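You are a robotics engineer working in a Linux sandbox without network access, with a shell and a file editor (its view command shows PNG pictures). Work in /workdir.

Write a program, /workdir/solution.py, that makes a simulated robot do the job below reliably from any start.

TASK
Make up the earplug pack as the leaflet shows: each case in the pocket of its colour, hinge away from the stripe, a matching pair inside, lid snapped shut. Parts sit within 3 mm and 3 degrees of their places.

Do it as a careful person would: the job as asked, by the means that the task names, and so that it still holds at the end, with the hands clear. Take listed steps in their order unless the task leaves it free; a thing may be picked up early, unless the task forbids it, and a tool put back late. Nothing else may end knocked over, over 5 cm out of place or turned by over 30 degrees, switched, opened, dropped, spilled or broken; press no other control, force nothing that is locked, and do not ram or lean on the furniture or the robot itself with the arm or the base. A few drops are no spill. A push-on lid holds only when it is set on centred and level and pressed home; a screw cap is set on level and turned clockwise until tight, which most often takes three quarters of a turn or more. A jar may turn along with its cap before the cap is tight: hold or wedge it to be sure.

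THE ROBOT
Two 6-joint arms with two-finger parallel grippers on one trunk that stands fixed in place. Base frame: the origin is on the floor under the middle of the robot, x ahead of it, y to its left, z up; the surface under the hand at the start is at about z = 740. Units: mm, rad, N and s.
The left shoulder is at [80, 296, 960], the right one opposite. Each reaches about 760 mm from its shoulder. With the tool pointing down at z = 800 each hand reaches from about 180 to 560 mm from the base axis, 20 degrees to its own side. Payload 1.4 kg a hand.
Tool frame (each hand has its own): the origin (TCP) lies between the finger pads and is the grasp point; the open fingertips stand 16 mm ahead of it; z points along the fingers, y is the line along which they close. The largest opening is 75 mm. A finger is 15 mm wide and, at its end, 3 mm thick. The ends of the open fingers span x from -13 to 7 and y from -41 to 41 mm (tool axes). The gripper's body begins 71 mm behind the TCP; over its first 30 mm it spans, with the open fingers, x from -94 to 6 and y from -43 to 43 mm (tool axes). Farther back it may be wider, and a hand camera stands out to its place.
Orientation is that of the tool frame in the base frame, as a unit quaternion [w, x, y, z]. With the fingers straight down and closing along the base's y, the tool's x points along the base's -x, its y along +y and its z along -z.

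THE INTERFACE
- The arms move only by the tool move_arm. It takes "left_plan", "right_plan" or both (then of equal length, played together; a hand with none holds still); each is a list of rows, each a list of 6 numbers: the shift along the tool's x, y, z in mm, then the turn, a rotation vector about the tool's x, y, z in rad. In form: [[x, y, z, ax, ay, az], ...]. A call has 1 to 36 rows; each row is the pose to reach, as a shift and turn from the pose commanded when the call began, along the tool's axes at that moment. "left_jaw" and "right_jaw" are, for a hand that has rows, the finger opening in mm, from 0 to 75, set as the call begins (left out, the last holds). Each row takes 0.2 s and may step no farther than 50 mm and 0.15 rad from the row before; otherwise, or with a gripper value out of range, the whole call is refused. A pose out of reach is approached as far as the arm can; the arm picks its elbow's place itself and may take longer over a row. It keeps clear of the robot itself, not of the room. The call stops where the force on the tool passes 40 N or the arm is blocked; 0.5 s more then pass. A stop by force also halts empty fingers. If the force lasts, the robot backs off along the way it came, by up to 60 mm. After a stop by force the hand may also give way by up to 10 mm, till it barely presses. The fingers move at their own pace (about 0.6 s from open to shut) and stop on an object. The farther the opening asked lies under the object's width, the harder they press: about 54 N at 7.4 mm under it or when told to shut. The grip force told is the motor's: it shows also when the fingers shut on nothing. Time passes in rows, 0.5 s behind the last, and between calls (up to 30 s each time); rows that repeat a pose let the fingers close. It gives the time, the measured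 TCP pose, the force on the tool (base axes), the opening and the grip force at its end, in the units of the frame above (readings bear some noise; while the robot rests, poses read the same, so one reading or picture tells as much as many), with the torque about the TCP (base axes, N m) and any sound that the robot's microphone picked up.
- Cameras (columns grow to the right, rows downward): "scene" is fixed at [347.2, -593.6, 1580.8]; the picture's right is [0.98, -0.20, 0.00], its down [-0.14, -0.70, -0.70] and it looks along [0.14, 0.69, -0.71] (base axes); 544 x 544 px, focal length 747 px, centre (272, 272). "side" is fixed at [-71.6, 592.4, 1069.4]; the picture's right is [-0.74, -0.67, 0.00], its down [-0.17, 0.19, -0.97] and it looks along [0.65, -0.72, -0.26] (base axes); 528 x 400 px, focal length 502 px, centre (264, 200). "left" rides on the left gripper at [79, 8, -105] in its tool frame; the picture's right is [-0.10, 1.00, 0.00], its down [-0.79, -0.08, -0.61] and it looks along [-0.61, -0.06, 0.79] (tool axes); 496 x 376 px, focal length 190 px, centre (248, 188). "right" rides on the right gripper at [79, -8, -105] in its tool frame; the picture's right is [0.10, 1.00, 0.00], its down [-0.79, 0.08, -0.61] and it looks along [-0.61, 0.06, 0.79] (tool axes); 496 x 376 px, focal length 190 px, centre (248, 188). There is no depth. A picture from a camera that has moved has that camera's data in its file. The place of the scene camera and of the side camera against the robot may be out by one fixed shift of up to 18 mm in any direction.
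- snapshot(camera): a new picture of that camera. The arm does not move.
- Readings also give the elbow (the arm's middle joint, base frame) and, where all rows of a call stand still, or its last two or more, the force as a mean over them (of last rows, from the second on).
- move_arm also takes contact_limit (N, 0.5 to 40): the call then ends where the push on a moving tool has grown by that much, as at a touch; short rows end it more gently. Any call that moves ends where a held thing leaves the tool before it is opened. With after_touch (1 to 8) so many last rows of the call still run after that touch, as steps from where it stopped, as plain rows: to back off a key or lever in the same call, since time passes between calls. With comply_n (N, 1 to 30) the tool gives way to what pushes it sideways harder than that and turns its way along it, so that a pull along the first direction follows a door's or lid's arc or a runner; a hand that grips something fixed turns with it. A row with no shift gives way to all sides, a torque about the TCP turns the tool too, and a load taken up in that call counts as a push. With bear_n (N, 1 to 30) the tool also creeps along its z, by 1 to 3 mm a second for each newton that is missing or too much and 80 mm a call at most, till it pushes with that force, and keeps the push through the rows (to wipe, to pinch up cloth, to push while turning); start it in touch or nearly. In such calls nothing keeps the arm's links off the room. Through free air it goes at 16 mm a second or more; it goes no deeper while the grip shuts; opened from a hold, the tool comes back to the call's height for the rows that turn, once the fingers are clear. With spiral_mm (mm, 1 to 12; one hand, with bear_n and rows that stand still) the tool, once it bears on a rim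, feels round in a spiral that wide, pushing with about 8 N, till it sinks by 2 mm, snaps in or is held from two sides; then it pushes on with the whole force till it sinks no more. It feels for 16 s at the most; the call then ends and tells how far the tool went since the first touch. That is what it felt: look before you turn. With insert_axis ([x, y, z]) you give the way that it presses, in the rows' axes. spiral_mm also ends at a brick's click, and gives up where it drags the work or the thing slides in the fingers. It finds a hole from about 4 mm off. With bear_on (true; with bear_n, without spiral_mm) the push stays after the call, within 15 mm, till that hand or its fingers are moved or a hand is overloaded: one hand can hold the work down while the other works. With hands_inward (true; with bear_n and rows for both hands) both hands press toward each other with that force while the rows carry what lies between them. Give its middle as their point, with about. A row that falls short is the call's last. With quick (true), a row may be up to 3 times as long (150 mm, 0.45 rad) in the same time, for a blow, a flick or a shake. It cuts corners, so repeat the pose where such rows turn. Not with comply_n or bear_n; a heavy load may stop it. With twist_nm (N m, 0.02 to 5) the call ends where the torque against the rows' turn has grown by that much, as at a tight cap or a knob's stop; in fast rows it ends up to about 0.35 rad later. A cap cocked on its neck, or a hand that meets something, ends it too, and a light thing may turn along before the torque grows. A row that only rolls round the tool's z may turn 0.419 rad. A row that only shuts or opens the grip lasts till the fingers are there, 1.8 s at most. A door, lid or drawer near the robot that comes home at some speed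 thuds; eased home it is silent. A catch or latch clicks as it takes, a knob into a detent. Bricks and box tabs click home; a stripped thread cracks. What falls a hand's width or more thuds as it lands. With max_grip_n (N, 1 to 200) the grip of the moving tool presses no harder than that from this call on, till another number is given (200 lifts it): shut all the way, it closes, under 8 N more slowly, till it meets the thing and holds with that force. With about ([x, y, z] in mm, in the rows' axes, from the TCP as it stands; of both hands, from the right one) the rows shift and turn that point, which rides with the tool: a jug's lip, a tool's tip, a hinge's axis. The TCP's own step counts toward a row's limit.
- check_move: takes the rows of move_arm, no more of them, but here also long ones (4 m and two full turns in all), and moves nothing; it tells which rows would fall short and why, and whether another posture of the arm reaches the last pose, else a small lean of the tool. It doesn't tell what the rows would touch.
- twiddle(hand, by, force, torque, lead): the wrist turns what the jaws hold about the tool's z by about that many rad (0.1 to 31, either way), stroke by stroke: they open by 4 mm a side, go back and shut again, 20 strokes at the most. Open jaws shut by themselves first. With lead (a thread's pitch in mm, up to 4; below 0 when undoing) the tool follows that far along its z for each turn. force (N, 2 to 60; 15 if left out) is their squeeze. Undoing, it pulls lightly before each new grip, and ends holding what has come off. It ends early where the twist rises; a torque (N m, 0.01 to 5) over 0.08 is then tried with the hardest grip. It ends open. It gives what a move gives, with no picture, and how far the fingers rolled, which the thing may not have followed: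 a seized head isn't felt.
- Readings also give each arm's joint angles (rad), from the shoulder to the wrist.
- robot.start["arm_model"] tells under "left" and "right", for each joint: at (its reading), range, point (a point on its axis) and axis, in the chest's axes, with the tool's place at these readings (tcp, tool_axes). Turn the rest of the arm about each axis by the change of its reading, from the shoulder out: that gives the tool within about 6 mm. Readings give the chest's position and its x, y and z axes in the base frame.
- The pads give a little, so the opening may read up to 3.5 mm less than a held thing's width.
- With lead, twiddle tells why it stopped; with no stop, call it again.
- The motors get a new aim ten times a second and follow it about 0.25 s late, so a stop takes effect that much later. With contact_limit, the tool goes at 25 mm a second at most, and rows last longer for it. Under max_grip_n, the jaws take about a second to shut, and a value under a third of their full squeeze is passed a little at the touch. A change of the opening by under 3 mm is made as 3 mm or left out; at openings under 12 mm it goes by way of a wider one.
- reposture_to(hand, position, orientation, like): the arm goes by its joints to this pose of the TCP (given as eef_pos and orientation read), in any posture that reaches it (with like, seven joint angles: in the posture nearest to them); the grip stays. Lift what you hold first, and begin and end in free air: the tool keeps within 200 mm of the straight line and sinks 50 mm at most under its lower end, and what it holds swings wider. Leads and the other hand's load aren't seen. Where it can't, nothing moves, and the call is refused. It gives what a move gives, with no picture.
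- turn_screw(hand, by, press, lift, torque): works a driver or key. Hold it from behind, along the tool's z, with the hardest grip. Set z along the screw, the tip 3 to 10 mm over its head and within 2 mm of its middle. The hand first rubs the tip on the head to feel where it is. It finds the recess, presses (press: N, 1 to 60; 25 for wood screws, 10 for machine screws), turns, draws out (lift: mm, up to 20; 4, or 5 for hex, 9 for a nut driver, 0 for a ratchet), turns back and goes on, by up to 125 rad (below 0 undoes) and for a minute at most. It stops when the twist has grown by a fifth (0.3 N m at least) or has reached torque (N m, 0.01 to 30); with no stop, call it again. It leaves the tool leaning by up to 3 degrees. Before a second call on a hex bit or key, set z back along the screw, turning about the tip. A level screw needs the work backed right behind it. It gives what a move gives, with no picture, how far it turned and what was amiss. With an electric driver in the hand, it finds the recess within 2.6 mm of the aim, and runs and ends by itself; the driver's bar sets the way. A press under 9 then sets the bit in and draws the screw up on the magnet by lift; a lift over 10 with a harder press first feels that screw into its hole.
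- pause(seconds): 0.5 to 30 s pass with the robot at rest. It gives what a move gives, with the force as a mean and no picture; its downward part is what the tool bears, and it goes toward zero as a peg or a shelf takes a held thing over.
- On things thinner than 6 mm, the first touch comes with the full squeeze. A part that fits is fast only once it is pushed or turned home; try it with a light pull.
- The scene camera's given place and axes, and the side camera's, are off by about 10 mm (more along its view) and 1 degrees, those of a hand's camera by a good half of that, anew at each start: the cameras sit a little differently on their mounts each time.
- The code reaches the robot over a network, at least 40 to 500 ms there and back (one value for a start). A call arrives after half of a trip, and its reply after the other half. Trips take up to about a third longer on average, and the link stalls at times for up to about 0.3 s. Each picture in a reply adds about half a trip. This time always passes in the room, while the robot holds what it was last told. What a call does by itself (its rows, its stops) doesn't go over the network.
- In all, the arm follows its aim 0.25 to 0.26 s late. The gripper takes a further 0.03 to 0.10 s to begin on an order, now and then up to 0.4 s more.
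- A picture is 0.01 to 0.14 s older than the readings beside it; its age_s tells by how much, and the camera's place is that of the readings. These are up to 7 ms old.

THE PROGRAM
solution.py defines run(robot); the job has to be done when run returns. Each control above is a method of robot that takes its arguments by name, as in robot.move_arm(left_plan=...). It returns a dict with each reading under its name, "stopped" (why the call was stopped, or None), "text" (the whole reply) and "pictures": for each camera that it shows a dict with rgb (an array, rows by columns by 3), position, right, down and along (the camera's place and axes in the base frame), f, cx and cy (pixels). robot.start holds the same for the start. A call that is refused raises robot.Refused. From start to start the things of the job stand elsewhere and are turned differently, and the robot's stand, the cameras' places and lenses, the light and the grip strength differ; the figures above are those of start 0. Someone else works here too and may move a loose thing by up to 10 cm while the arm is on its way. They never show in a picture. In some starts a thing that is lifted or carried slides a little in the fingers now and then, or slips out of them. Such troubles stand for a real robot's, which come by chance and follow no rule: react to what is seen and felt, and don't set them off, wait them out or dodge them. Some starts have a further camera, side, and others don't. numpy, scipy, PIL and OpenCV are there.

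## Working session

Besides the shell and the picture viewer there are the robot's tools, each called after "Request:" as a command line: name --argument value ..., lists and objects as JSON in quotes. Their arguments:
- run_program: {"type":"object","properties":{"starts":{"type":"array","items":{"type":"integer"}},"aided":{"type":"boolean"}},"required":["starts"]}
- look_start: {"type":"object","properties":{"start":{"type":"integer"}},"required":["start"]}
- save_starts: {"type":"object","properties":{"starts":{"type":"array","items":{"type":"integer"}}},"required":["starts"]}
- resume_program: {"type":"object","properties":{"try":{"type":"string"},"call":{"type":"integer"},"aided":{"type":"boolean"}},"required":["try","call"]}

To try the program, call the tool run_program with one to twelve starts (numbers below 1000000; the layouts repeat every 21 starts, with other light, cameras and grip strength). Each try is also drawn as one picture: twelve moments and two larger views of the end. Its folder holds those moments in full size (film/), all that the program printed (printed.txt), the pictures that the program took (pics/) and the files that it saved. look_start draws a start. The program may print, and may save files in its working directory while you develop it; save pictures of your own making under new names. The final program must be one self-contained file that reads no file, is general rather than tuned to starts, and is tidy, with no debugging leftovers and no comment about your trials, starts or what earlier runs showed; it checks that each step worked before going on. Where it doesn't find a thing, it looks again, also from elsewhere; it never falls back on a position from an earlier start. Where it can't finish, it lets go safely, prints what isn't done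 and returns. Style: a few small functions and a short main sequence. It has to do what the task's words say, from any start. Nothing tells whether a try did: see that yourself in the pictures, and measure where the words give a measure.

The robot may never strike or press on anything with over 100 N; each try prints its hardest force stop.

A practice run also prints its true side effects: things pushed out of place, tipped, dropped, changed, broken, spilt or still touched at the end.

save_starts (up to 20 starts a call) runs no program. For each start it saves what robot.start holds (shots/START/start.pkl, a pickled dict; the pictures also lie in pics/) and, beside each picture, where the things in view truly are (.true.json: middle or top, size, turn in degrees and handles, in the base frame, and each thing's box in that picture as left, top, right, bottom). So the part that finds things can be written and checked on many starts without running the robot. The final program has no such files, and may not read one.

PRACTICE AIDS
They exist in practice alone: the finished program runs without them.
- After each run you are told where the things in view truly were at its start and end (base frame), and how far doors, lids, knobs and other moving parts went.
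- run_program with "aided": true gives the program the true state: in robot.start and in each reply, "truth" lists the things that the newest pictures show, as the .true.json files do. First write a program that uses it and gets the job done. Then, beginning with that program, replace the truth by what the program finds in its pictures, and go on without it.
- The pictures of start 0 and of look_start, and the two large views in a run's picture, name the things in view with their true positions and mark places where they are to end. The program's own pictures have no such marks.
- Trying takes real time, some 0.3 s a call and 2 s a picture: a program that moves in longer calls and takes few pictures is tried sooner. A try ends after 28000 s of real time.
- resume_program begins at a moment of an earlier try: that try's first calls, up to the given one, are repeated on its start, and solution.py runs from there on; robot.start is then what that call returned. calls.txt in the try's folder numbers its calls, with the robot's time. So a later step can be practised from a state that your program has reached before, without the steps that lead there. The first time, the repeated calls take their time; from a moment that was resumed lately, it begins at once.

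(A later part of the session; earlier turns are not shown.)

Request:
run_program --starts '[1028,1029,1030,1031,1032,1033,1034,1035,1038,1039,1040,1044]' --aided true

```text
start 1028: the program ran to its end; ended at 894 s after 527 calls; force stops 0; side effects: none; picture: runs/038_start1028/film.png
truly, at the start (base frame, mm): tinted case middle [535.0, 195.0, 756.0], turned -90.0 degrees; silicone plug middle [438.0, -78.0, 766.0], turned -90.0 degrees; silicone plug middle [438.0, 186.0, 766.0], turned -90.0 degrees; tinted case middle [535.0, -205.0, 756.0], turned -90.0 degrees; silicone plug middle [438.0, 90.0, 766.0], turned -90.0 degrees; silicone plug middle [438.0, -174.0, 766.0], turned -90.0 degrees; tinted case middle [535.0, 265.0, 756.0], turned -90.0 degrees; silicone plug middle [438.0, 138.0, 766.0], turned -90.0 degrees; silicone plug middle [438.0, -30.0, 766.0], turned -90.0 degrees; tinted case middle [535.0, -135.0, 756.0], turned -90.0 degrees; silicone plug middle [438.0, -126.0, 766.0], turned -90.0 degrees; silicone plug middle [438.0, 234.0, 766.0], turned -90.0 degrees; earplug board middle [510.0, 30.0, 751.0], turned -90.0 degrees; blue case lid middle [571.0, -135.0, 767.0], turned to 146.3 degrees (shut 0.0, open 170.0); pack tray middle [540.0, 30.0, 755.0], turned -90.0 degrees; yellow case lid middle [571.0, -205.0, 767.0], turned to 146.3 degrees (shut 0.0, open 170.0)
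truly, at the end (base frame, mm): tinted case middle [545.0, 112.0, 760.0], turned -90.0 degrees; silicone plug middle [546.0, 104.0, 763.0], turned -93.0 degrees; silicone plug middle [545.0, 120.0, 763.0], turned -87.0 degrees; tinted case middle [545.0, 57.0, 760.0], turned -90.0 degrees; silicone plug middle [544.0, 66.0, 763.0], turned -90.0 degrees; silicone plug middle [545.0, 50.0, 763.0], turned -86.0 degrees; tinted case middle [543.0, 3.0, 760.0], turned -90.0 degrees; silicone plug middle [544.0, 11.0, 763.0], turned -82.0 degrees; silicone plug middle [541.0, -6.0, 763.0], turned -92.0 degrees; tinted case middle [544.0, -52.0, 760.0], turned -90.0 degrees; silicone plug middle [545.0, -60.0, 763.0], turned -92.0 degrees; silicone plug middle [542.0, -45.0, 763.0], turned -88.0 degrees; red case lid middle [545.0, 112.0, 770.0], turned to -0.0 degrees (shut 0.0, open 170.0); yellow pyjama top middle [480.0, -616.0, 768.0], its own corners (two of the hem, then the upper outer ends) [[417.0, -598.0, 742.0], [446.0, -685.0, 742.0], [476.0, -712.0, 741.0], [436.0, -534.0, 741.0]], the middle of its top edge [580.0, -637.0, 742.0], 20% lying open; blue case lid middle [543.0, -52.0, 770.0], turned to -0.0 degrees (shut 0.0, open 170.0); yellow case lid middle [544.0, 57.0, 770.0], turned to -0.0 degrees (shut 0.0, open 170.0)
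truly, parts that move: blue case lid turns from 0 (shut) to 170 (open) degrees: 146.3 at the start, -0 to 148.1 on the way, -0 at the end; yellow case lid turns from 0 (shut) to 170 (open) degrees: 146.3 at the start, -0 to 147.8 on the way, -0 at the end; red case lid turns from 0 (shut) to 170 (open) degrees: 146.3 at the start, -0 to 146.9 on the way, -0 at the end; green case lid turns from 0 (shut) to 170 (open) degrees: 146.3 at the start, -0 to 148 on the way, -0 at the end
The red case is done.
The yellow case is done.
The green case is done.
The blue case is done.

start 1029: the program ran to its end; ended at 749 s after 509 calls; force stops 0; side effects: none; picture: runs/038_start1029/film.png
truly, at the start (base frame, mm): tinted case middle [535.0, 245.0, 756.0], turned -90.0 degrees; silicone plug middle [438.0, -28.0, 766.0], turned -90.0 degrees; silicone plug middle [438.0, 236.0, 766.0], turned -90.0 degrees; tinted case middle [535.0, -155.0, 756.0], turned -90.0 degrees; silicone plug middle [438.0, 140.0, 766.0], turned -90.0 degrees; silicone plug middle [438.0, -124.0, 766.0], turned -90.0 degrees; tinted case middle [535.0, 315.0, 756.0], turned -90.0 degrees; silicone plug middle [438.0, 188.0, 766.0], turned -90.0 degrees; silicone plug middle [438.0, 20.0, 766.0], turned -90.0 degrees; tinted case middle [535.0, -85.0, 756.0], turned -90.0 degrees; silicone plug middle [438.0, -76.0, 766.0], turned -90.0 degrees; silicone plug middle [438.0, 284.0, 766.0], turned -90.0 degrees; yellow pyjama top middle [480.0, -566.0, 768.0], its own corners (two of the hem, then the upper outer ends) [[417.0, -548.0, 742.0], [446.0, -635.0, 742.0], [476.0, -662.0, 741.0], [436.0, -484.0, 741.0]], the middle of its top edge [580.0, -587.0, 742.0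], 20% lying open; green case lid middle [571.0, 315.0, 767.0], turned to 146.3 degrees (shut 0.0, open 170.0)
truly, at the end (base frame, mm): tinted case middle [545.0, 163.0, 760.0], turned -90.0 degrees; silicone plug middle [547.0, 154.0, 763.0], turned -89.0 degrees; silicone plug middle [544.0, 167.0, 763.0], turned -89.0 degrees; tinted case middle [545.0, 107.0, 760.0], turned -90.0 degrees; silicone plug middle [542.0, 116.0, 763.0], turned -91.0 degrees; silicone plug middle [544.0, 101.0, 763.0], turned -88.0 degrees; tinted case middle [544.0, 53.0, 760.0], turned -90.0 degrees; silicone plug middle [542.0, 61.0, 763.0], turned -88.0 degrees; silicone plug middle [544.0, 46.0, 763.0], turned -88.0 degrees; tinted case middle [544.0, -2.0, 760.0], turned -90.0 degrees; silicone plug middle [544.0, -8.0, 763.0], turned -85.0 degrees; silicone plug middle [544.0, 7.0, 763.0], turned -90.0 degrees; yellow pyjama top middle [480.0, -566.0, 768.0], its own corners (two of the hem, then the upper outer ends) [[417.0, -548.0, 742.0], [446.0, -635.0, 742.0], [476.0, -662.0, 741.0], [436.0, -484.0, 741.0]], the middle of its top edge [580.0, -587.0, 742.0], 20% lying open; red case lid middle [545.0, 163.0, 770.0], turned to -0.0 degrees (shut 0.0, open 170.0); yellow case lid middle [545.0, 107.0, 770.0], turned to -0.0 degrees (shut 0.0, open 170.0); earplug board middle [510.0, 80.0, 751.0], turned -90.0 degrees
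truly, parts that move: green case lid turns from 0 (shut) to 170 (open) degrees: 146.3 at the start, -0 to 147.2 on the way, -0 at the end; yellow case lid turns from 0 (shut) to 170 (open) degrees: 146.3 at the start, -0 to 147.8 on the way, -0 at the end; blue case lid turns from 0 (shut) to 170 (open) degrees: 146.3 at the start, -0 to 147.8 on the way, -0 at the end; red case lid turns from 0 (shut) to 170 (open) degrees: 146.3 at the start, -0 to 147.5 on the way, -0 at the end
The red case is done.
The yellow case is done.
The green case is done.
The blue case is done.

start 1030: the program ran to its end; ended at 901 s after 581 calls; force stops 0; side effects: none; picture: runs/038_start1030/film.png
truly, at the start (base frame, mm): tinted case middle [535.0, 145.0, 756.0], turned -90.0 degrees; silicone plug middle [438.0, -128.0, 766.0], turned -90.0 degrees; silicone plug middle [438.0, 136.0, 766.0], turned -90.0 degrees; tinted case middle [535.0, -255.0, 756.0], turned -90.0 degrees; silicone plug middle [438.0, 40.0, 766.0], turned -90.0 degrees; silicone plug middle [438.0, -224.0, 766.0], turned -90.0 degrees; tinted case middle [535.0, 215.0, 756.0], turned -90.0 degrees; silicone plug middle [438.0, 88.0, 766.0], turned -90.0 degrees; silicone plug middle [438.0, -80.0, 766.0], turned -90.0 degrees; tinted case middle [535.0, -185.0, 756.0], turned -90.0 degrees; silicone plug middle [438.0, -176.0, 766.0], turned -90.0 degrees; silicone plug middle [438.0, 184.0, 766.0], turned -90.0 degrees; yellow pyjama top middle [480.0, -666.0, 768.0], its own corners (two of the hem, then the upper outer ends) [[417.0, -648.0, 742.0], [446.0, -736.0, 742.0], [477.0, -763.0, 741.0], [437.0, -583.0, 741.0]], the middle of its top edge [583.0, -689.0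, 754.0], 21% lying open; yellow case lid middle [571.0, -255.0, 767.0], turned to 146.3 degrees (shut 0.0, open 170.0); green case lid middle [571.0, 215.0, 767.0], turned to 146.3 degrees (shut 0.0, open 170.0)
truly, at the end (base frame, mm): tinted case middle [544.0, 63.0, 760.0], turned -90.0 degrees; silicone plug middle [546.0, 55.0, 763.0], turned -90.0 degrees; silicone plug middle [546.0, 70.0, 763.0], turned -90.0 degrees; tinted case middle [544.0, 7.0, 760.0], turned -90.0 degrees; silicone plug middle [543.0, 13.0, 763.0], turned -95.0 degrees; silicone plug middle [544.0, -1.0, 763.0], turned -94.0 degrees; tinted case middle [545.0, -47.0, 760.0], turned -90.0 degrees; silicone plug middle [545.0, -41.0, 763.0], turned -89.0 degrees; silicone plug middle [544.0, -56.0, 763.0], turned -92.0 degrees; tinted case middle [545.0, -102.0, 760.0], turned -90.0 degrees; silicone plug middle [545.0, -111.0, 763.0], turned -93.0 degrees; silicone plug middle [542.0, -94.0, 763.0], turned -89.0 degrees; blue case lid middle [544.0, -102.0, 770.0], turned to -0.0 degrees (shut 0.0, open 170.0); red case lid middle [543.0, 63.0, 770.0], turned to -0.0 degrees (shut 0.0, open 170.0); green case lid middle [545.0, -47.0, 770.0], turned to -0.0 degrees (shut 0.0, open 170.0); yellow pyjama top middle [480.0, -666.0, 768.0], its own corners (two of the hem, then the upper outer ends) [[417.0, -648.0, 742.0], [446.0, -736.0, 742.0], [477.0, -763.0, 741.0], [437.0, -583.0, 741.0]], the middle of its top edge [583.0, -689.0, 754.0], 21% lying open
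truly, parts that move: yellow case lid turns from 0 (shut) to 170 (open) degrees: 146.3 at the start, -0 to 147.7 on the way, -0 at the end; green case lid turns from 0 (shut) to 170 (open) degrees: 146.3 at the start, -0 to 149.5 on the way, -0 at the end; blue case lid turns from 0 (shut) to 170 (open) degrees: 146.3 at the start, -0 to 147.8 on the way, -0 at the end; red case lid turns from 0 (shut) to 170 (open) degrees: 146.3 at the start, -0 to 147.6 on the way, -0 at the end
The red case is done.
The yellow case is done.
The green case is done.
The blue case is done.

start 1031: the program ran to its end; ended at 799 s after 572 calls; force stops 0; side effects: none; picture: runs/038_start1031/film.png
truly, at the start (base frame, mm): tinted case middle [535.0, 245.0, 756.0], turned -90.0 degrees; silicone plug middle [438.0, -28.0, 766.0], turned -90.0 degrees; silicone plug middle [438.0, 236.0, 766.0], turned -90.0 degrees; tinted case middle [535.0, -155.0, 756.0], turned -90.0 degrees; silicone plug middle [438.0, 140.0, 766.0], turned -90.0 degrees; silicone plug middle [438.0, -124.0, 766.0], turned -90.0 degrees; tinted case middle [535.0, 315.0, 756.0], turned -90.0 degrees; silicone plug middle [438.0, 188.0, 766.0], turned -90.0 degrees; silicone plug middle [438.0, 20.0, 766.0], turned -90.0 degrees; tinted case middle [535.0, -85.0, 756.0], turned -90.0 degrees; silicone plug middle [438.0, -76.0, 766.0], turned -90.0 degrees; silicone plug middle [438.0, 284.0, 766.0], turned -90.0 degrees; blue case lid middle [571.0, -85.0, 767.0], turned to 146.3 degrees (shut 0.0, open 170.0); yellow case lid middle [571.0, -155.0, 767.0], turned to 146.3 degrees (shut 0.0, open 170.0); earplug board middle [510.0, 80.0, 751.0], turned -90.0 degrees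; pack tray middle [540.0, 80.0, 755.0], turned -90.0 degrees
truly, at the end (base frame, mm): tinted case middle [544.0, 163.0, 760.0], turned -90.0 degrees; silicone plug middle [545.0, 156.0, 763.0], turned -89.0 degrees; silicone plug middle [547.0, 171.0, 763.0], turned -90.0 degrees; tinted case middle [545.0, 107.0, 760.0], turned -90.0 degrees; silicone plug middle [545.0, 116.0, 763.0], turned -90.0 degrees; silicone plug middle [546.0, 99.0, 763.0], turned -95.0 degrees; tinted case middle [543.0, 54.0, 760.0], turned -90.0 degrees; silicone plug middle [543.0, 58.0, 763.0], turned -88.0 degrees; silicone plug middle [546.0, 46.0, 763.0], turned -90.0 degrees; tinted case middle [543.0, -2.0, 760.0], turned -90.0 degrees; silicone plug middle [543.0, -9.0, 763.0], turned -89.0 degrees; silicone plug middle [542.0, 5.0, 763.0], turned -89.0 degrees; yellow pyjama top middle [480.0, -566.0, 768.0], its own corners (two of the hem, then the upper outer ends) [[417.0, -548.0, 742.0], [446.0, -635.0, 742.0], [476.0, -662.0, 741.0], [436.0, -483.0, 741.0]], the middle of its top edge [580.0, -588.0, 742.0], 20% lying open; red case lid middle [544.0, 163.0, 770.0], turned to -0.0 degrees (shut 0.0, open 170.0); yellow case lid middle [545.0, 107.0, 770.0], turned to -0.0 degrees (shut 0.0, open 170.0); earplug board middle [510.0, 80.0, 751.0], turned -90.0 degrees
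truly, parts that move: blue case lid turns from 0 (shut) to 170 (open) degrees: 146.3 at the start, -0 to 148.2 on the way, -0 at the end; yellow case lid turns from 0 (shut) to 170 (open) degrees: 146.3 at the start, -0 to 148.4 on the way, -0 at the end; green case lid turns from 0 (shut) to 170 (open) degrees: 146.3 at the start, -0 to 147.4 on the way, -0 at the end; red case lid turns from 0 (shut) to 170 (open) degrees: 146.3 at the start, -0 to 147.8 on the way, -0 at the end
The red case is done.
The yellow case is done.
The green case is done.
The blue case is done.

start 1032: the program ran to its end; ended at 736 s after 463 calls; force stops 0; side effects: none; picture: runs/038_start1032/film.png
truly, at the start (base frame, mm): tinted case middle [535.0, 195.0, 756.0], turned -90.0 degrees; silicone plug middle [438.0, -78.0, 766.0], turned -90.0 degrees; silicone plug middle [438.0, 186.0, 766.0], turned -90.0 degrees; tinted case middle [535.0, -205.0, 756.0], turned -90.0 degrees; silicone plug middle [438.0, 90.0, 766.0], turned -90.0 degrees; silicone plug middle [438.0, -174.0, 766.0], turned -90.0 degrees; tinted case middle [535.0, 265.0, 756.0], turned -90.0 degrees; silicone plug middle [438.0, 138.0, 766.0], turned -90.0 degrees; silicone plug middle [438.0, -30.0, 766.0], turned -90.0 degrees; tinted case middle [535.0, -135.0, 756.0], turned -90.0 degrees; silicone plug middle [438.0, -126.0, 766.0], turned -90.0 degrees; silicone plug middle [438.0, 234.0, 766.0], turned -90.0 degrees; red case lid middle [571.0, 195.0, 767.0], turned to 146.3 degrees (shut 0.0, open 170.0); green case lid middle [571.0, 265.0, 767.0], turned to 146.3 degrees (shut 0.0, open 170.0); earplug board middle [510.0, 30.0, 751.0], turned -90.0 degrees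; pack tray middle [540.0, 30.0, 755.0], turned -90.0 degrees
truly, at the end (base frame, mm): tinted case middle [545.0, 111.0, 760.0], turned -90.0 degrees; silicone plug middle [546.0, 104.0, 763.0], turned -90.0 degrees; silicone plug middle [546.0, 115.0, 763.0], turned -90.0 degrees; tinted case middle [545.0, 56.0, 760.0], turned -90.0 degrees; silicone plug middle [547.0, 64.0, 763.0], turned -83.0 degrees; silicone plug middle [543.0, 49.0, 763.0], turned -87.0 degrees; tinted case middle [543.0, 3.0, 760.0], turned -90.0 degrees; silicone plug middle [543.0, 7.0, 763.0], turned -99.0 degrees; silicone plug middle [542.0, -6.0, 763.0], turned -91.0 degrees; tinted case middle [543.0, -52.0, 760.0], turned -90.0 degrees; silicone plug middle [544.0, -58.0, 763.0], turned -83.0 degrees; silicone plug middle [541.0, -44.0, 763.0], turned -87.0 degrees; red case lid middle [545.0, 111.0, 770.0], turned to -0.0 degrees (shut 0.0, open 170.0); yellow case lid middle [545.0, 56.0, 770.0], turned to -0.0 degrees (shut 0.0, open 170.0); yellow pyjama top middle [480.0, -616.0, 768.0], its own corners (two of the hem, then the upper outer ends) [[417.0, -598.0, 742.0], [446.0, -685.0, 742.0], [476.0, -712.0, 741.0], [436.0, -534.0, 741.0]], the middle of its top edge [580.0, -637.0, 742.0], 20% lying open; blue case lid middle [543.0, -52.0, 770.0], turned to -0.0 degrees (shut 0.0, open 170.0)
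truly, parts that move: red case lid turns from 0 (shut) to 170 (open) degrees: 146.3 at the start, -0 to 147.2 on the way, -0 at the end; green case lid turns from 0 (shut) to 170 (open) degrees: 146.3 at the start, -0 to 148 on the way, -0 at the end; yellow case lid turns from 0 (shut) to 170 (open) degrees: 146.3 at the start, -0 to 147.7 on the way, -0 at the end; blue case lid turns from 0 (shut) to 170 (open) degrees: 146.3 at the start, -0 to 147.8 on the way, -0 at the end
The red case is done.
The yellow case is done.
The green case is done.
The blue case is done.

start 1033: the program ran to its end; ended at 862 s after 536 calls; force stops 0; side effects: none; picture: runs/038_start1033/film.png
truly, at the start (base frame, mm): tinted case middle [535.0, 95.0, 756.0], turned -90.0 degrees; silicone plug middle [438.0, -178.0, 766.0], turned -90.0 degrees; silicone plug middle [438.0, 86.0, 766.0], turned -90.0 degrees; tinted case middle [535.0, -305.0, 756.0], turned -90.0 degrees; silicone plug middle [438.0, -10.0, 766.0], turned -90.0 degrees; silicone plug middle [438.0, -274.0, 766.0], turned -90.0 degrees; tinted case middle [535.0, 165.0, 756.0], turned -90.0 degrees; silicone plug middle [438.0, 38.0, 766.0], turned -90.0 degrees; silicone plug middle [438.0, -130.0, 766.0], turned -90.0 degrees; tinted case middle [535.0, -235.0, 756.0], turned -90.0 degrees; silicone plug middle [438.0, -226.0, 766.0], turned -90.0 degrees; silicone plug middle [438.0, 134.0, 766.0], turned -90.0 degrees; earplug board middle [510.0, -70.0, 751.0], turned -90.0 degrees; blue case lid middle [571.0, -235.0, 767.0], turned to 146.3 degrees (shut 0.0, open 170.0); pack tray middle [540.0, -70.0, 755.0], turned -90.0 degrees; yellow case lid middle [571.0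, -305.0, 767.0], turned to 146.3 degrees (shut 0.0, open 170.0)
truly, at the end (base frame, mm): tinted case middle [543.0, 12.0, 760.0], turned -90.0 degrees; silicone plug middle [543.0, 5.0, 763.0], turned -89.0 degrees; silicone plug middle [541.0, 21.0, 763.0], turned -89.0 degrees; tinted case middle [544.0, -43.0, 760.0], turned -90.0 degrees; silicone plug middle [543.0, -37.0, 763.0], turned -86.0 degrees; silicone plug middle [545.0, -53.0, 763.0], turned -91.0 degrees; tinted case middle [544.0, -98.0, 760.0], turned -90.0 degrees; silicone plug middle [542.0, -92.0, 763.0], turned -90.0 degrees; silicone plug middle [545.0, -107.0, 763.0], turned -93.0 degrees; tinted case middle [544.0, -153.0, 760.0], turned -90.0 degrees; silicone plug middle [545.0, -161.0, 763.0], turned -87.0 degrees; silicone plug middle [542.0, -144.0, 763.0], turned -88.0 degrees; blue case lid middle [543.0, -153.0, 770.0], turned to -0.0 degrees (shut 0.0, open 170.0); green case lid middle [544.0, -98.0, 770.0], turned to -0.0 degrees (shut 0.0, open 170.0); earplug board middle [510.0, -70.0, 751.0], turned -90.0 degrees; pack tray middle [539.0, -70.0, 755.0], turned -90.0 degrees
truly, parts that move: blue case lid turns from 0 (shut) to 170 (open) degrees: 146.3 at the start, -0 to 148 on the way, -0 at the end; yellow case lid turns from 0 (shut) to 170 (open) degrees: 146.3 at the start, -0 to 147.1 on the way, -0 at the end; red case lid turns from 0 (shut) to 170 (open) degrees: 146.3 at the start, -0 to 147.2 on the way, -0 at the end; green case lid turns from 0 (shut) to 170 (open) degrees: 146.3 at the start, -0 to 148 on the way, -0 at the end
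The red case is done.
The yellow case is done.
The green case is done.
The blue case is done.

start 1034: the program ran to its end; ended at 809 s after 509 calls; force stops 0; side effects: none; picture: runs/038_start1034/film.png
truly, at the start (base frame, mm): tinted case middle [535.0, 195.0, 756.0], turned -90.0 degrees; silicone plug middle [438.0, -78.0, 766.0], turned -90.0 degrees; silicone plug middle [438.0, 186.0, 766.0], turned -90.0 degrees; tinted case middle [535.0, -205.0, 756.0], turned -90.0 degrees; silicone plug middle [438.0, 90.0, 766.0], turned -90.0 degrees; silicone plug middle [438.0, -174.0, 766.0], turned -90.0 degrees; tinted case middle [535.0, 265.0, 756.0], turned -90.0 degrees; silicone plug middle [438.0, 138.0, 766.0], turned -90.0 degrees; silicone plug middle [438.0, -30.0, 766.0], turned -90.0 degrees; tinted case middle [535.0, -135.0, 756.0], turned -90.0 degrees; silicone plug middle [438.0, -126.0, 766.0], turned -90.0 degrees; silicone plug middle [438.0, 234.0, 766.0], turned -90.0 degrees; red case lid middle [571.0, 195.0, 767.0], turned to 146.3 degrees (shut 0.0, open 170.0); green case lid middle [571.0, 265.0, 767.0], turned to 146.3 degrees (shut 0.0, open 170.0); earplug board middle [510.0, 30.0, 751.0], turned -90.0 degrees; pack tray middle [540.0, 30.0, 755.0], turned -90.0 degrees
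truly, at the end (base frame, mm): tinted case middle [545.0, 113.0, 760.0], turned -90.0 degrees; silicone plug middle [546.0, 105.0, 763.0], turned -88.0 degrees; silicone plug middle [546.0, 119.0, 763.0], turned -88.0 degrees; tinted case middle [544.0, 58.0, 760.0], turned -90.0 degrees; silicone plug middle [542.0, 62.0, 763.0], turned -91.0 degrees; silicone plug middle [544.0, 49.0, 763.0], turned -92.0 degrees; tinted case middle [543.0, 4.0, 760.0], turned -90.0 degrees; silicone plug middle [543.0, 6.0, 763.0], turned -89.0 degrees; silicone plug middle [544.0, -5.0, 763.0], turned -89.0 degrees; tinted case middle [544.0, -51.0, 760.0], turned -90.0 degrees; silicone plug middle [545.0, -59.0, 763.0], turned -91.0 degrees; silicone plug middle [544.0, -44.0, 763.0], turned -85.0 degrees; yellow pyjama top middle [480.0, -616.0, 768.0], its own corners (two of the hem, then the upper outer ends) [[417.0, -598.0, 742.0], [446.0, -685.0, 742.0], [476.0, -712.0, 741.0], [436.0, -534.0, 741.0]], the middle of its top edge [580.0, -637.0, 742.0], 20% lying open; red case lid middle [545.0, 113.0, 770.0], turned to -0.0 degrees (shut 0.0, open 170.0); folded pyjama top middle [678.0, -467.0, 782.0], turned 65.0 degrees; folded pyjama top middle [672.0, -470.0, 761.0], turned 63.0 degrees
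truly, parts that move: red case lid turns from 0 (shut) to 170 (open) degrees: 146.3 at the start, -0 to 147.6 on the way, -0 at the end; green case lid turns from 0 (shut) to 170 (open) degrees: 146.3 at the start, -0 to 148 on the way, -0 at the end; yellow case lid turns from 0 (shut) to 170 (open) degrees: 146.3 at the start, -0 to 147.7 on the way, -0 at the end; blue case lid turns from 0 (shut) to 170 (open) degrees: 146.3 at the start, -0 to 148.7 on the way, -0 at the end
The red case is done.
The yellow case is done.
The green case is done.
The blue case is done.

start 1035: the program ran to its end; ended at 881 s after 583 calls; force stops 0; side effects: none; picture: runs/038_start1035/film.png
truly, at the start (base frame, mm): tinted case middle [535.0, 195.0, 756.0], turned -90.0 degrees; silicone plug middle [438.0, -78.0, 766.0], turned -90.0 degrees; silicone plug middle [438.0, 186.0, 766.0], turned -90.0 degrees; tinted case middle [535.0, -205.0, 756.0], turned -90.0 degrees; silicone plug middle [438.0, 90.0, 766.0], turned -90.0 degrees; silicone plug middle [438.0, -174.0, 766.0], turned -90.0 degrees; tinted case middle [535.0, 265.0, 756.0], turned -90.0 degrees; silicone plug middle [438.0, 138.0, 766.0], turned -90.0 degrees; silicone plug middle [438.0, -30.0, 766.0], turned -90.0 degrees; tinted case middle [535.0, -135.0, 756.0], turned -90.0 degrees; silicone plug middle [438.0, -126.0, 766.0], turned -90.0 degrees; silicone plug middle [438.0, 234.0, 766.0], turned -90.0 degrees; yellow pyjama top middle [479.0, -616.0, 769.0], its own corners (two of the hem, then the upper outer ends) [[417.0, -598.0, 742.0], [446.0, -686.0, 742.0], [476.0, -713.0, 741.0], [437.0, -533.0, 741.0]], the middle of its top edge [580.0, -633.0,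 747.0], 20% lying open; green case lid middle [571.0, 265.0, 767.0], turned to 146.3 degrees (shut 0.0, open 170.0); yellow case lid middle [571.0, -205.0, 767.0], turned to 146.3 degrees (shut 0.0, open 170.0); folded pyjama top middle [667.0, -505.0, 782.0], turned 89.0 degrees
truly, at the end (base frame, mm): tinted case middle [545.0, 113.0, 760.0], turned -90.0 degrees; silicone plug middle [545.0, 105.0, 763.0], turned -92.0 degrees; silicone plug middle [544.0, 117.0, 763.0], turned -92.0 degrees; tinted case middle [545.0, 57.0, 760.0], turned -90.0 degrees; silicone plug middle [544.0, 65.0, 763.0], turned -87.0 degrees; silicone plug middle [545.0, 50.0, 763.0], turned -86.0 degrees; tinted case middle [545.0, 2.0, 760.0], turned -90.0 degrees; silicone plug middle [542.0, 10.0, 763.0], turned -90.0 degrees; silicone plug middle [545.0, -6.0, 763.0], turned -88.0 degrees; tinted case middle [546.0, -52.0, 760.0], turned -90.0 degrees; silicone plug middle [546.0, -61.0, 763.0], turned -92.0 degrees; silicone plug middle [547.0, -45.0, 763.0], turned -82.0 degrees; red case lid middle [545.0, 113.0, 770.0], turned to -0.0 degrees (shut 0.0, open 170.0); yellow pyjama top middle [479.0, -616.0, 769.0], its own corners (two of the hem, then the upper outer ends) [[417.0, -598.0, 742.0], [446.0, -686.0, 742.0], [476.0, -713.0, 741.0], [437.0, -533.0, 741.0]], the middle of its top edge [580.0, -633.0, 747.0], 20% lying open; blue case lid middle [545.0, -52.0, 770.0], turned to -0.0 degrees (shut 0.0, open 170.0); yellow case lid middle [545.0, 57.0, 770.0], turned to -0.0 degrees (shut 0.0, open 170.0)
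truly, parts that move: green case lid turns from 0 (shut) to 170 (open) degrees: 146.3 at the start, -0 to 147.9 on the way, -0 at the end; yellow case lid turns from 0 (shut) to 170 (open) degrees: 146.3 at the start, -0 to 147.8 on the way, -0 at the end; blue case lid turns from 0 (shut) to 170 (open) degrees: 146.3 at the start, -0 to 147.9 on the way, -0 at the end; red case lid turns from 0 (shut) to 170 (open) degrees: 146.3 at the start, -0 to 147.7 on the way, -0 at the end
The red case is done.
The yellow case is done.
The green case is done.
The blue case is done.

start 1038: the program ran to its end; ended at 1001 s after 612 calls; force stops 0; side effects: none; picture: runs/038_start1038/film.png
truly, at the start (base frame, mm): tinted case middle [535.0, 195.0, 756.0], turned -90.0 degrees; silicone plug middle [438.0, -78.0, 766.0], turned -90.0 degrees; silicone plug middle [438.0, 186.0, 766.0], turned -90.0 degrees; tinted case middle [535.0, -205.0, 756.0], turned -90.0 degrees; silicone plug middle [438.0, 90.0, 766.0], turned -90.0 degrees; silicone plug middle [438.0, -174.0, 766.0], turned -90.0 degrees; tinted case middle [535.0, 265.0, 756.0], turned -90.0 degrees; silicone plug middle [438.0, 138.0, 766.0], turned -90.0 degrees; silicone plug middle [438.0, -30.0, 766.0], turned -90.0 degrees; tinted case middle [535.0, -135.0, 756.0], turned -90.0 degrees; silicone plug middle [438.0, -126.0, 766.0], turned -90.0 degrees; silicone plug middle [438.0, 234.0, 766.0], turned -90.0 degrees; earplug board middle [510.0, 30.0, 751.0], turned -90.0 degrees; yellow pyjama top middle [479.0, -616.0, 768.0], its own corners (two of the hem, then the upper outer ends) [[417.0, -598.0, 742.0], [446.0, -686.0, 742.0], [476.0, -713.0, 741.0],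 [437.0, -532.0, 741.0]], the middle of its top edge [579.0, -639.0, 754.0], 20% lying open; red case lid middle [571.0, 195.0, 767.0], turned to 146.3 degrees (shut 0.0, open 170.0); pack tray middle [540.0, 30.0, 755.0], turned -90.0 degrees
truly, at the end (base frame, mm): tinted case middle [544.0, 114.0, 760.0], turned -90.0 degrees; silicone plug middle [545.0, 105.0, 763.0], turned -87.0 degrees; silicone plug middle [541.0, 116.0, 763.0], turned -88.0 degrees; tinted case middle [545.0, 57.0, 760.0], turned -90.0 degrees; silicone plug middle [543.0, 65.0, 763.0], turned -87.0 degrees; silicone plug middle [546.0, 50.0, 763.0], turned -88.0 degrees; tinted case middle [544.0, 3.0, 760.0], turned -90.0 degrees; silicone plug middle [541.0, 12.0, 763.0], turned -90.0 degrees; silicone plug middle [544.0, -5.0, 763.0], turned -92.0 degrees; tinted case middle [545.0, -51.0, 760.0], turned -90.0 degrees; silicone plug middle [547.0, -61.0, 763.0], turned -89.0 degrees; silicone plug middle [544.0, -49.0, 763.0], turned -90.0 degrees; red case lid middle [543.0, 114.0, 770.0], turned to -0.0 degrees (shut 0.0, open 170.0); yellow pyjama top middle [479.0, -616.0, 768.0], its own corners (two of the hem, then the upper outer ends) [[417.0, -598.0, 742.0], [446.0, -686.0, 742.0], [476.0, -713.0, 741.0], [437.0, -532.0, 741.0]], the middle of its top edge [579.0, -639.0, 754.0], 20% lying open; yellow case lid middle [545.0, 57.0, 770.0], turned to -0.0 degrees (shut 0.0, open 170.0); earplug board middle [510.0, 30.0, 751.0], turned -90.0 degrees
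truly, parts that move: red case lid turns from 0 (shut) to 170 (open) degrees: 146.3 at the start, -0 to 148.1 on the way, -0 at the end; yellow case lid turns from 0 (shut) to 170 (open) degrees: 146.3 at the start, -0 to 147.3 on the way, -0 at the end; blue case lid turns from 0 (shut) to 170 (open) degrees: 146.3 at the start, -0 to 147.8 on the way, -0 at the end; green case lid turns from 0 (shut) to 170 (open) degrees: 146.3 at the start, -0 to 148.3 on the way, -0 at the end
The red case is done.
The yellow case is done.
The green case is done.
The blue case is done.

start 1039: the program ran to its end; ended at 1006 s after 580 calls; force stops 0; side effects: none; picture: runs/038_start1039/film.png
truly, at the start (base frame, mm): tinted case middle [535.0, 145.0, 756.0], turned -90.0 degrees; silicone plug middle [438.0, -128.0, 766.0], turned -90.0 degrees; silicone plug middle [438.0, 136.0, 766.0], turned -90.0 degrees; tinted case middle [535.0, -255.0, 756.0], turned -90.0 degrees; silicone plug middle [438.0, 40.0, 766.0], turned -90.0 degrees; silicone plug middle [438.0, -224.0, 766.0], turned -90.0 degrees; tinted case middle [535.0, 215.0, 756.0], turned -90.0 degrees; silicone plug middle [438.0, 88.0, 766.0], turned -90.0 degrees; silicone plug middle [438.0, -80.0, 766.0], turned -90.0 degrees; tinted case middle [535.0, -185.0, 756.0], turned -90.0 degrees; silicone plug middle [438.0, -176.0, 766.0], turned -90.0 degrees; silicone plug middle [438.0, 184.0, 766.0], turned -90.0 degrees; yellow pyjama top middle [480.0, -666.0, 768.0], its own corners (two of the hem, then the upper outer ends) [[417.0, -648.0, 742.0], [446.0, -735.0, 742.0], [476.0, -762.0, 741.0], [436.0, -584.0, 741.0]], the middle of its top edge [580.0, -687.0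, 742.0], 20% lying open; yellow case lid middle [571.0, -255.0, 767.0], turned to 146.3 degrees (shut 0.0, open 170.0); green case lid middle [571.0, 215.0, 767.0], turned to 146.3 degrees (shut 0.0, open 170.0)
truly, at the end (base frame, mm): tinted case middle [545.0, 63.0, 760.0], turned -90.0 degrees; silicone plug middle [547.0, 55.0, 763.0], turned -83.0 degrees; silicone plug middle [548.0, 70.0, 763.0], turned -91.0 degrees; tinted case middle [544.0, 8.0, 760.0], turned -90.0 degrees; silicone plug middle [543.0, 15.0, 763.0], turned -86.0 degrees; silicone plug middle [547.0, 0.0, 763.0], turned -90.0 degrees; tinted case middle [545.0, -46.0, 760.0], turned -90.0 degrees; silicone plug middle [545.0, -39.0, 763.0], turned -91.0 degrees; silicone plug middle [542.0, -55.0, 763.0], turned -93.0 degrees; tinted case middle [545.0, -101.0, 760.0], turned -90.0 degrees; silicone plug middle [546.0, -109.0, 763.0], turned -90.0 degrees; silicone plug middle [542.0, -94.0, 763.0], turned -90.0 degrees; blue case lid middle [545.0, -101.0, 770.0], turned to -0.0 degrees (shut 0.0, open 170.0); red case lid middle [545.0, 63.0, 770.0], turned to -0.0 degrees (shut 0.0, open 170.0); green case lid middle [545.0, -46.0, 770.0], turned to -0.0 degrees (shut 0.0, open 170.0); yellow pyjama top middle [480.0, -666.0, 768.0], its own corners (two of the hem, then the upper outer ends) [[417.0, -648.0, 742.0], [446.0, -735.0, 742.0], [476.0, -762.0, 741.0], [436.0, -584.0, 741.0]], the middle of its top edge [580.0, -687.0, 742.0], 20% lying open
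truly, parts that move: yellow case lid turns from 0 (shut) to 170 (open) degrees: 146.3 at the start, -0 to 148.2 on the way, -0 at the end; green case lid turns from 0 (shut) to 170 (open) degrees: 146.3 at the start, -0 to 148.4 on the way, -0 at the end; blue case lid turns from 0 (shut) to 170 (open) degrees: 146.3 at the start, -0 to 148.5 on the way, -0 at the end; red case lid turns from 0 (shut) to 170 (open) degrees: 146.3 at the start, -0 to 148.5 on the way, -0 at the end
The red case is done.
The yellow case is done.
The green case is done.
The blue case is done.

start 1040: the program ran to its end; ended at 841 s after 432 calls; force stops 0; side effects: none; picture: runs/038_start1040/film.png
truly, at the start (base frame, mm): tinted case middle [535.0, 195.0, 756.0], turned -90.0 degrees; silicone plug middle [438.0, -78.0, 766.0], turned -90.0 degrees; silicone plug middle [438.0, 186.0, 766.0], turned -90.0 degrees; tinted case middle [535.0, -205.0, 756.0], turned -90.0 degrees; silicone plug middle [438.0, 90.0, 766.0], turned -90.0 degrees; silicone plug middle [438.0, -174.0, 766.0], turned -90.0 degrees; tinted case middle [535.0, 265.0, 756.0], turned -90.0 degrees; silicone plug middle [438.0, 138.0, 766.0], turned -90.0 degrees; silicone plug middle [438.0, -30.0, 766.0], turned -90.0 degrees; tinted case middle [535.0, -135.0, 756.0], turned -90.0 degrees; silicone plug middle [438.0, -126.0, 766.0], turned -90.0 degrees; silicone plug middle [438.0, 234.0, 766.0], turned -90.0 degrees; yellow pyjama top middle [479.0, -615.0, 769.0], its own corners (two of the hem, then the upper outer ends) [[417.0, -598.0, 742.0], [446.0, -686.0, 742.0], [477.0, -713.0, 741.0], [436.0, -533.0, 741.0]], the middle of its top edge [579.0, -637.0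, 753.0], 21% lying open; green case lid middle [571.0, 265.0, 767.0], turned to 146.3 degrees (shut 0.0, open 170.0); yellow case lid middle [571.0, -205.0, 767.0], turned to 146.3 degrees (shut 0.0, open 170.0)
truly, at the end (base frame, mm): tinted case middle [596.0, 192.0, 765.0], turned -74.0 degrees; silicone plug middle [438.0, -78.0, 766.0], turned -90.0 degrees; silicone plug middle [438.0, 186.0, 766.0], turned -90.0 degrees; tinted case middle [545.0, 57.0, 760.0], turned -90.0 degrees; silicone plug middle [548.0, 67.0, 763.0], turned -90.0 degrees; silicone plug middle [546.0, 50.0, 763.0], turned -89.0 degrees; tinted case middle [543.0, 4.0, 760.0], turned -90.0 degrees; silicone plug middle [546.0, 12.0, 763.0], turned -91.0 degrees; silicone plug middle [542.0, -5.0, 763.0], turned -88.0 degrees; tinted case middle [545.0, -51.0, 760.0], turned -90.0 degrees; silicone plug middle [542.0, -60.0, 763.0], turned -91.0 degrees; silicone plug middle [543.0, -43.0, 763.0], turned -88.0 degrees; yellow pyjama top middle [479.0, -615.0, 769.0], its own corners (two of the hem, then the upper outer ends) [[417.0, -598.0, 742.0], [446.0, -686.0, 742.0], [477.0, -713.0, 741.0], [436.0, -533.0, 741.0]], the middle of its top edge [579.0, -637.0, 753.0], 21% lying open; red case lid middle [631.0, 201.0, 753.0], turned to 147.0 degrees (shut 0.0, open 170.0); blue case lid middle [544.0, -51.0, 770.0], turned to -0.0 degrees (shut 0.0, open 170.0); yellow case lid middle [545.0, 57.0, 770.0], turned to -0.0 degrees (shut 0.0, open 170.0)
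truly, parts that move: green case lid turns from 0 (shut) to 170 (open) degrees: 146.3 at the start, -0 to 147.1 on the way, -0 at the end; yellow case lid turns from 0 (shut) to 170 (open) degrees: 146.3 at the start, -0 to 147.8 on the way, -0 at the end; blue case lid turns from 0 (shut) to 170 (open) degrees: 146.3 at the start, -0 to 147.5 on the way, -0 at the end; red case lid turns from 0 (shut) to 170 (open) degrees: 146.3 at the start, 146.3 to 147 on the way, 147 at the end
The red case is not done: no arm reaches the red case.
The yellow case is done.
The green case is done.
The blue case is done.

start 1044: the program ran to its end; ended at 694 s after 456 calls; force stops 0; side effects: none; picture: runs/038_start1044/film.png
truly, at the start (base frame, mm): tinted case middle [535.0, 245.0, 756.0], turned -90.0 degrees; silicone plug middle [438.0, -28.0, 766.0], turned -90.0 degrees; silicone plug middle [438.0, 236.0, 766.0], turned -90.0 degrees; tinted case middle [535.0, -155.0, 756.0], turned -90.0 degrees; silicone plug middle [438.0, 140.0, 766.0], turned -90.0 degrees; silicone plug middle [438.0, -124.0, 766.0], turned -90.0 degrees; tinted case middle [535.0, 315.0, 756.0], turned -90.0 degrees; silicone plug middle [438.0, 188.0, 766.0], turned -90.0 degrees; silicone plug middle [438.0, 20.0, 766.0], turned -90.0 degrees; tinted case middle [535.0, -85.0, 756.0], turned -90.0 degrees; silicone plug middle [438.0, -76.0, 766.0], turned -90.0 degrees; silicone plug middle [438.0, 284.0, 766.0], turned -90.0 degrees; red case lid middle [571.0, 245.0, 767.0], turned to 146.3 degrees (shut 0.0, open 170.0); earplug board middle [510.0, 80.0, 751.0], turned -90.0 degrees; blue case lid middle [571.0, -85.0, 767.0], turned to 146.3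 degrees (shut 0.0, open 170.0); pack tray middle [540.0, 80.0, 755.0], turned -90.0 degrees
truly, at the end (base frame, mm): tinted case middle [544.0, 162.0, 760.0], turned -90.0 degrees; silicone plug middle [544.0, 154.0, 763.0], turned -90.0 degrees; silicone plug middle [543.0, 168.0, 763.0], turned -90.0 degrees; tinted case middle [545.0, 107.0, 760.0], turned -90.0 degrees; silicone plug middle [543.0, 115.0, 763.0], turned -90.0 degrees; silicone plug middle [545.0, 100.0, 763.0], turned -89.0 degrees; tinted case middle [544.0, 53.0, 760.0], turned -90.0 degrees; silicone plug middle [542.0, 61.0, 763.0], turned -87.0 degrees; silicone plug middle [544.0, 45.0, 763.0], turned -89.0 degrees; tinted case middle [543.0, -2.0, 760.0], turned -90.0 degrees; silicone plug middle [545.0, -10.0, 763.0], turned -89.0 degrees; silicone plug middle [543.0, 5.0, 763.0], turned -89.0 degrees; red case lid middle [544.0, 162.0, 770.0], turned to -0.0 degrees (shut 0.0, open 170.0); yellow pyjama top middle [480.0, -566.0, 768.0], its own corners (two of the hem, then the upper outer ends) [[417.0, -548.0, 742.0], [446.0, -635.0, 742.0], [476.0, -662.0, 741.0], [436.0, -483.0, 741.0]], the middle of its top edge [580.0, -586.0, 742.0], 20% lying open; yellow case lid middle [545.0, 107.0, 770.0], turned to -0.0 degrees (shut 0.0, open 170.0); earplug board middle [510.0, 80.0, 751.0], turned -90.0 degrees
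truly, parts that move: red case lid turns from 0 (shut) to 170 (open) degrees: 146.3 at the start, -0 to 147.3 on the way, -0 at the end; blue case lid turns from 0 (shut) to 170 (open) degrees: 146.3 at the start, -0 to 147.4 on the way, -0 at the end; green case lid turns from 0 (shut) to 170 (open) degrees: 146.3 at the start, -0 to 147.2 on the way, -0 at the end; yellow case lid turns from 0 (shut) to 170 (open) degrees: 146.3 at the start, -0 to 147.3 on the way, -0 at the end
The red case is done.
The yellow case is done.
The green case is done.
The blue case is done.
```

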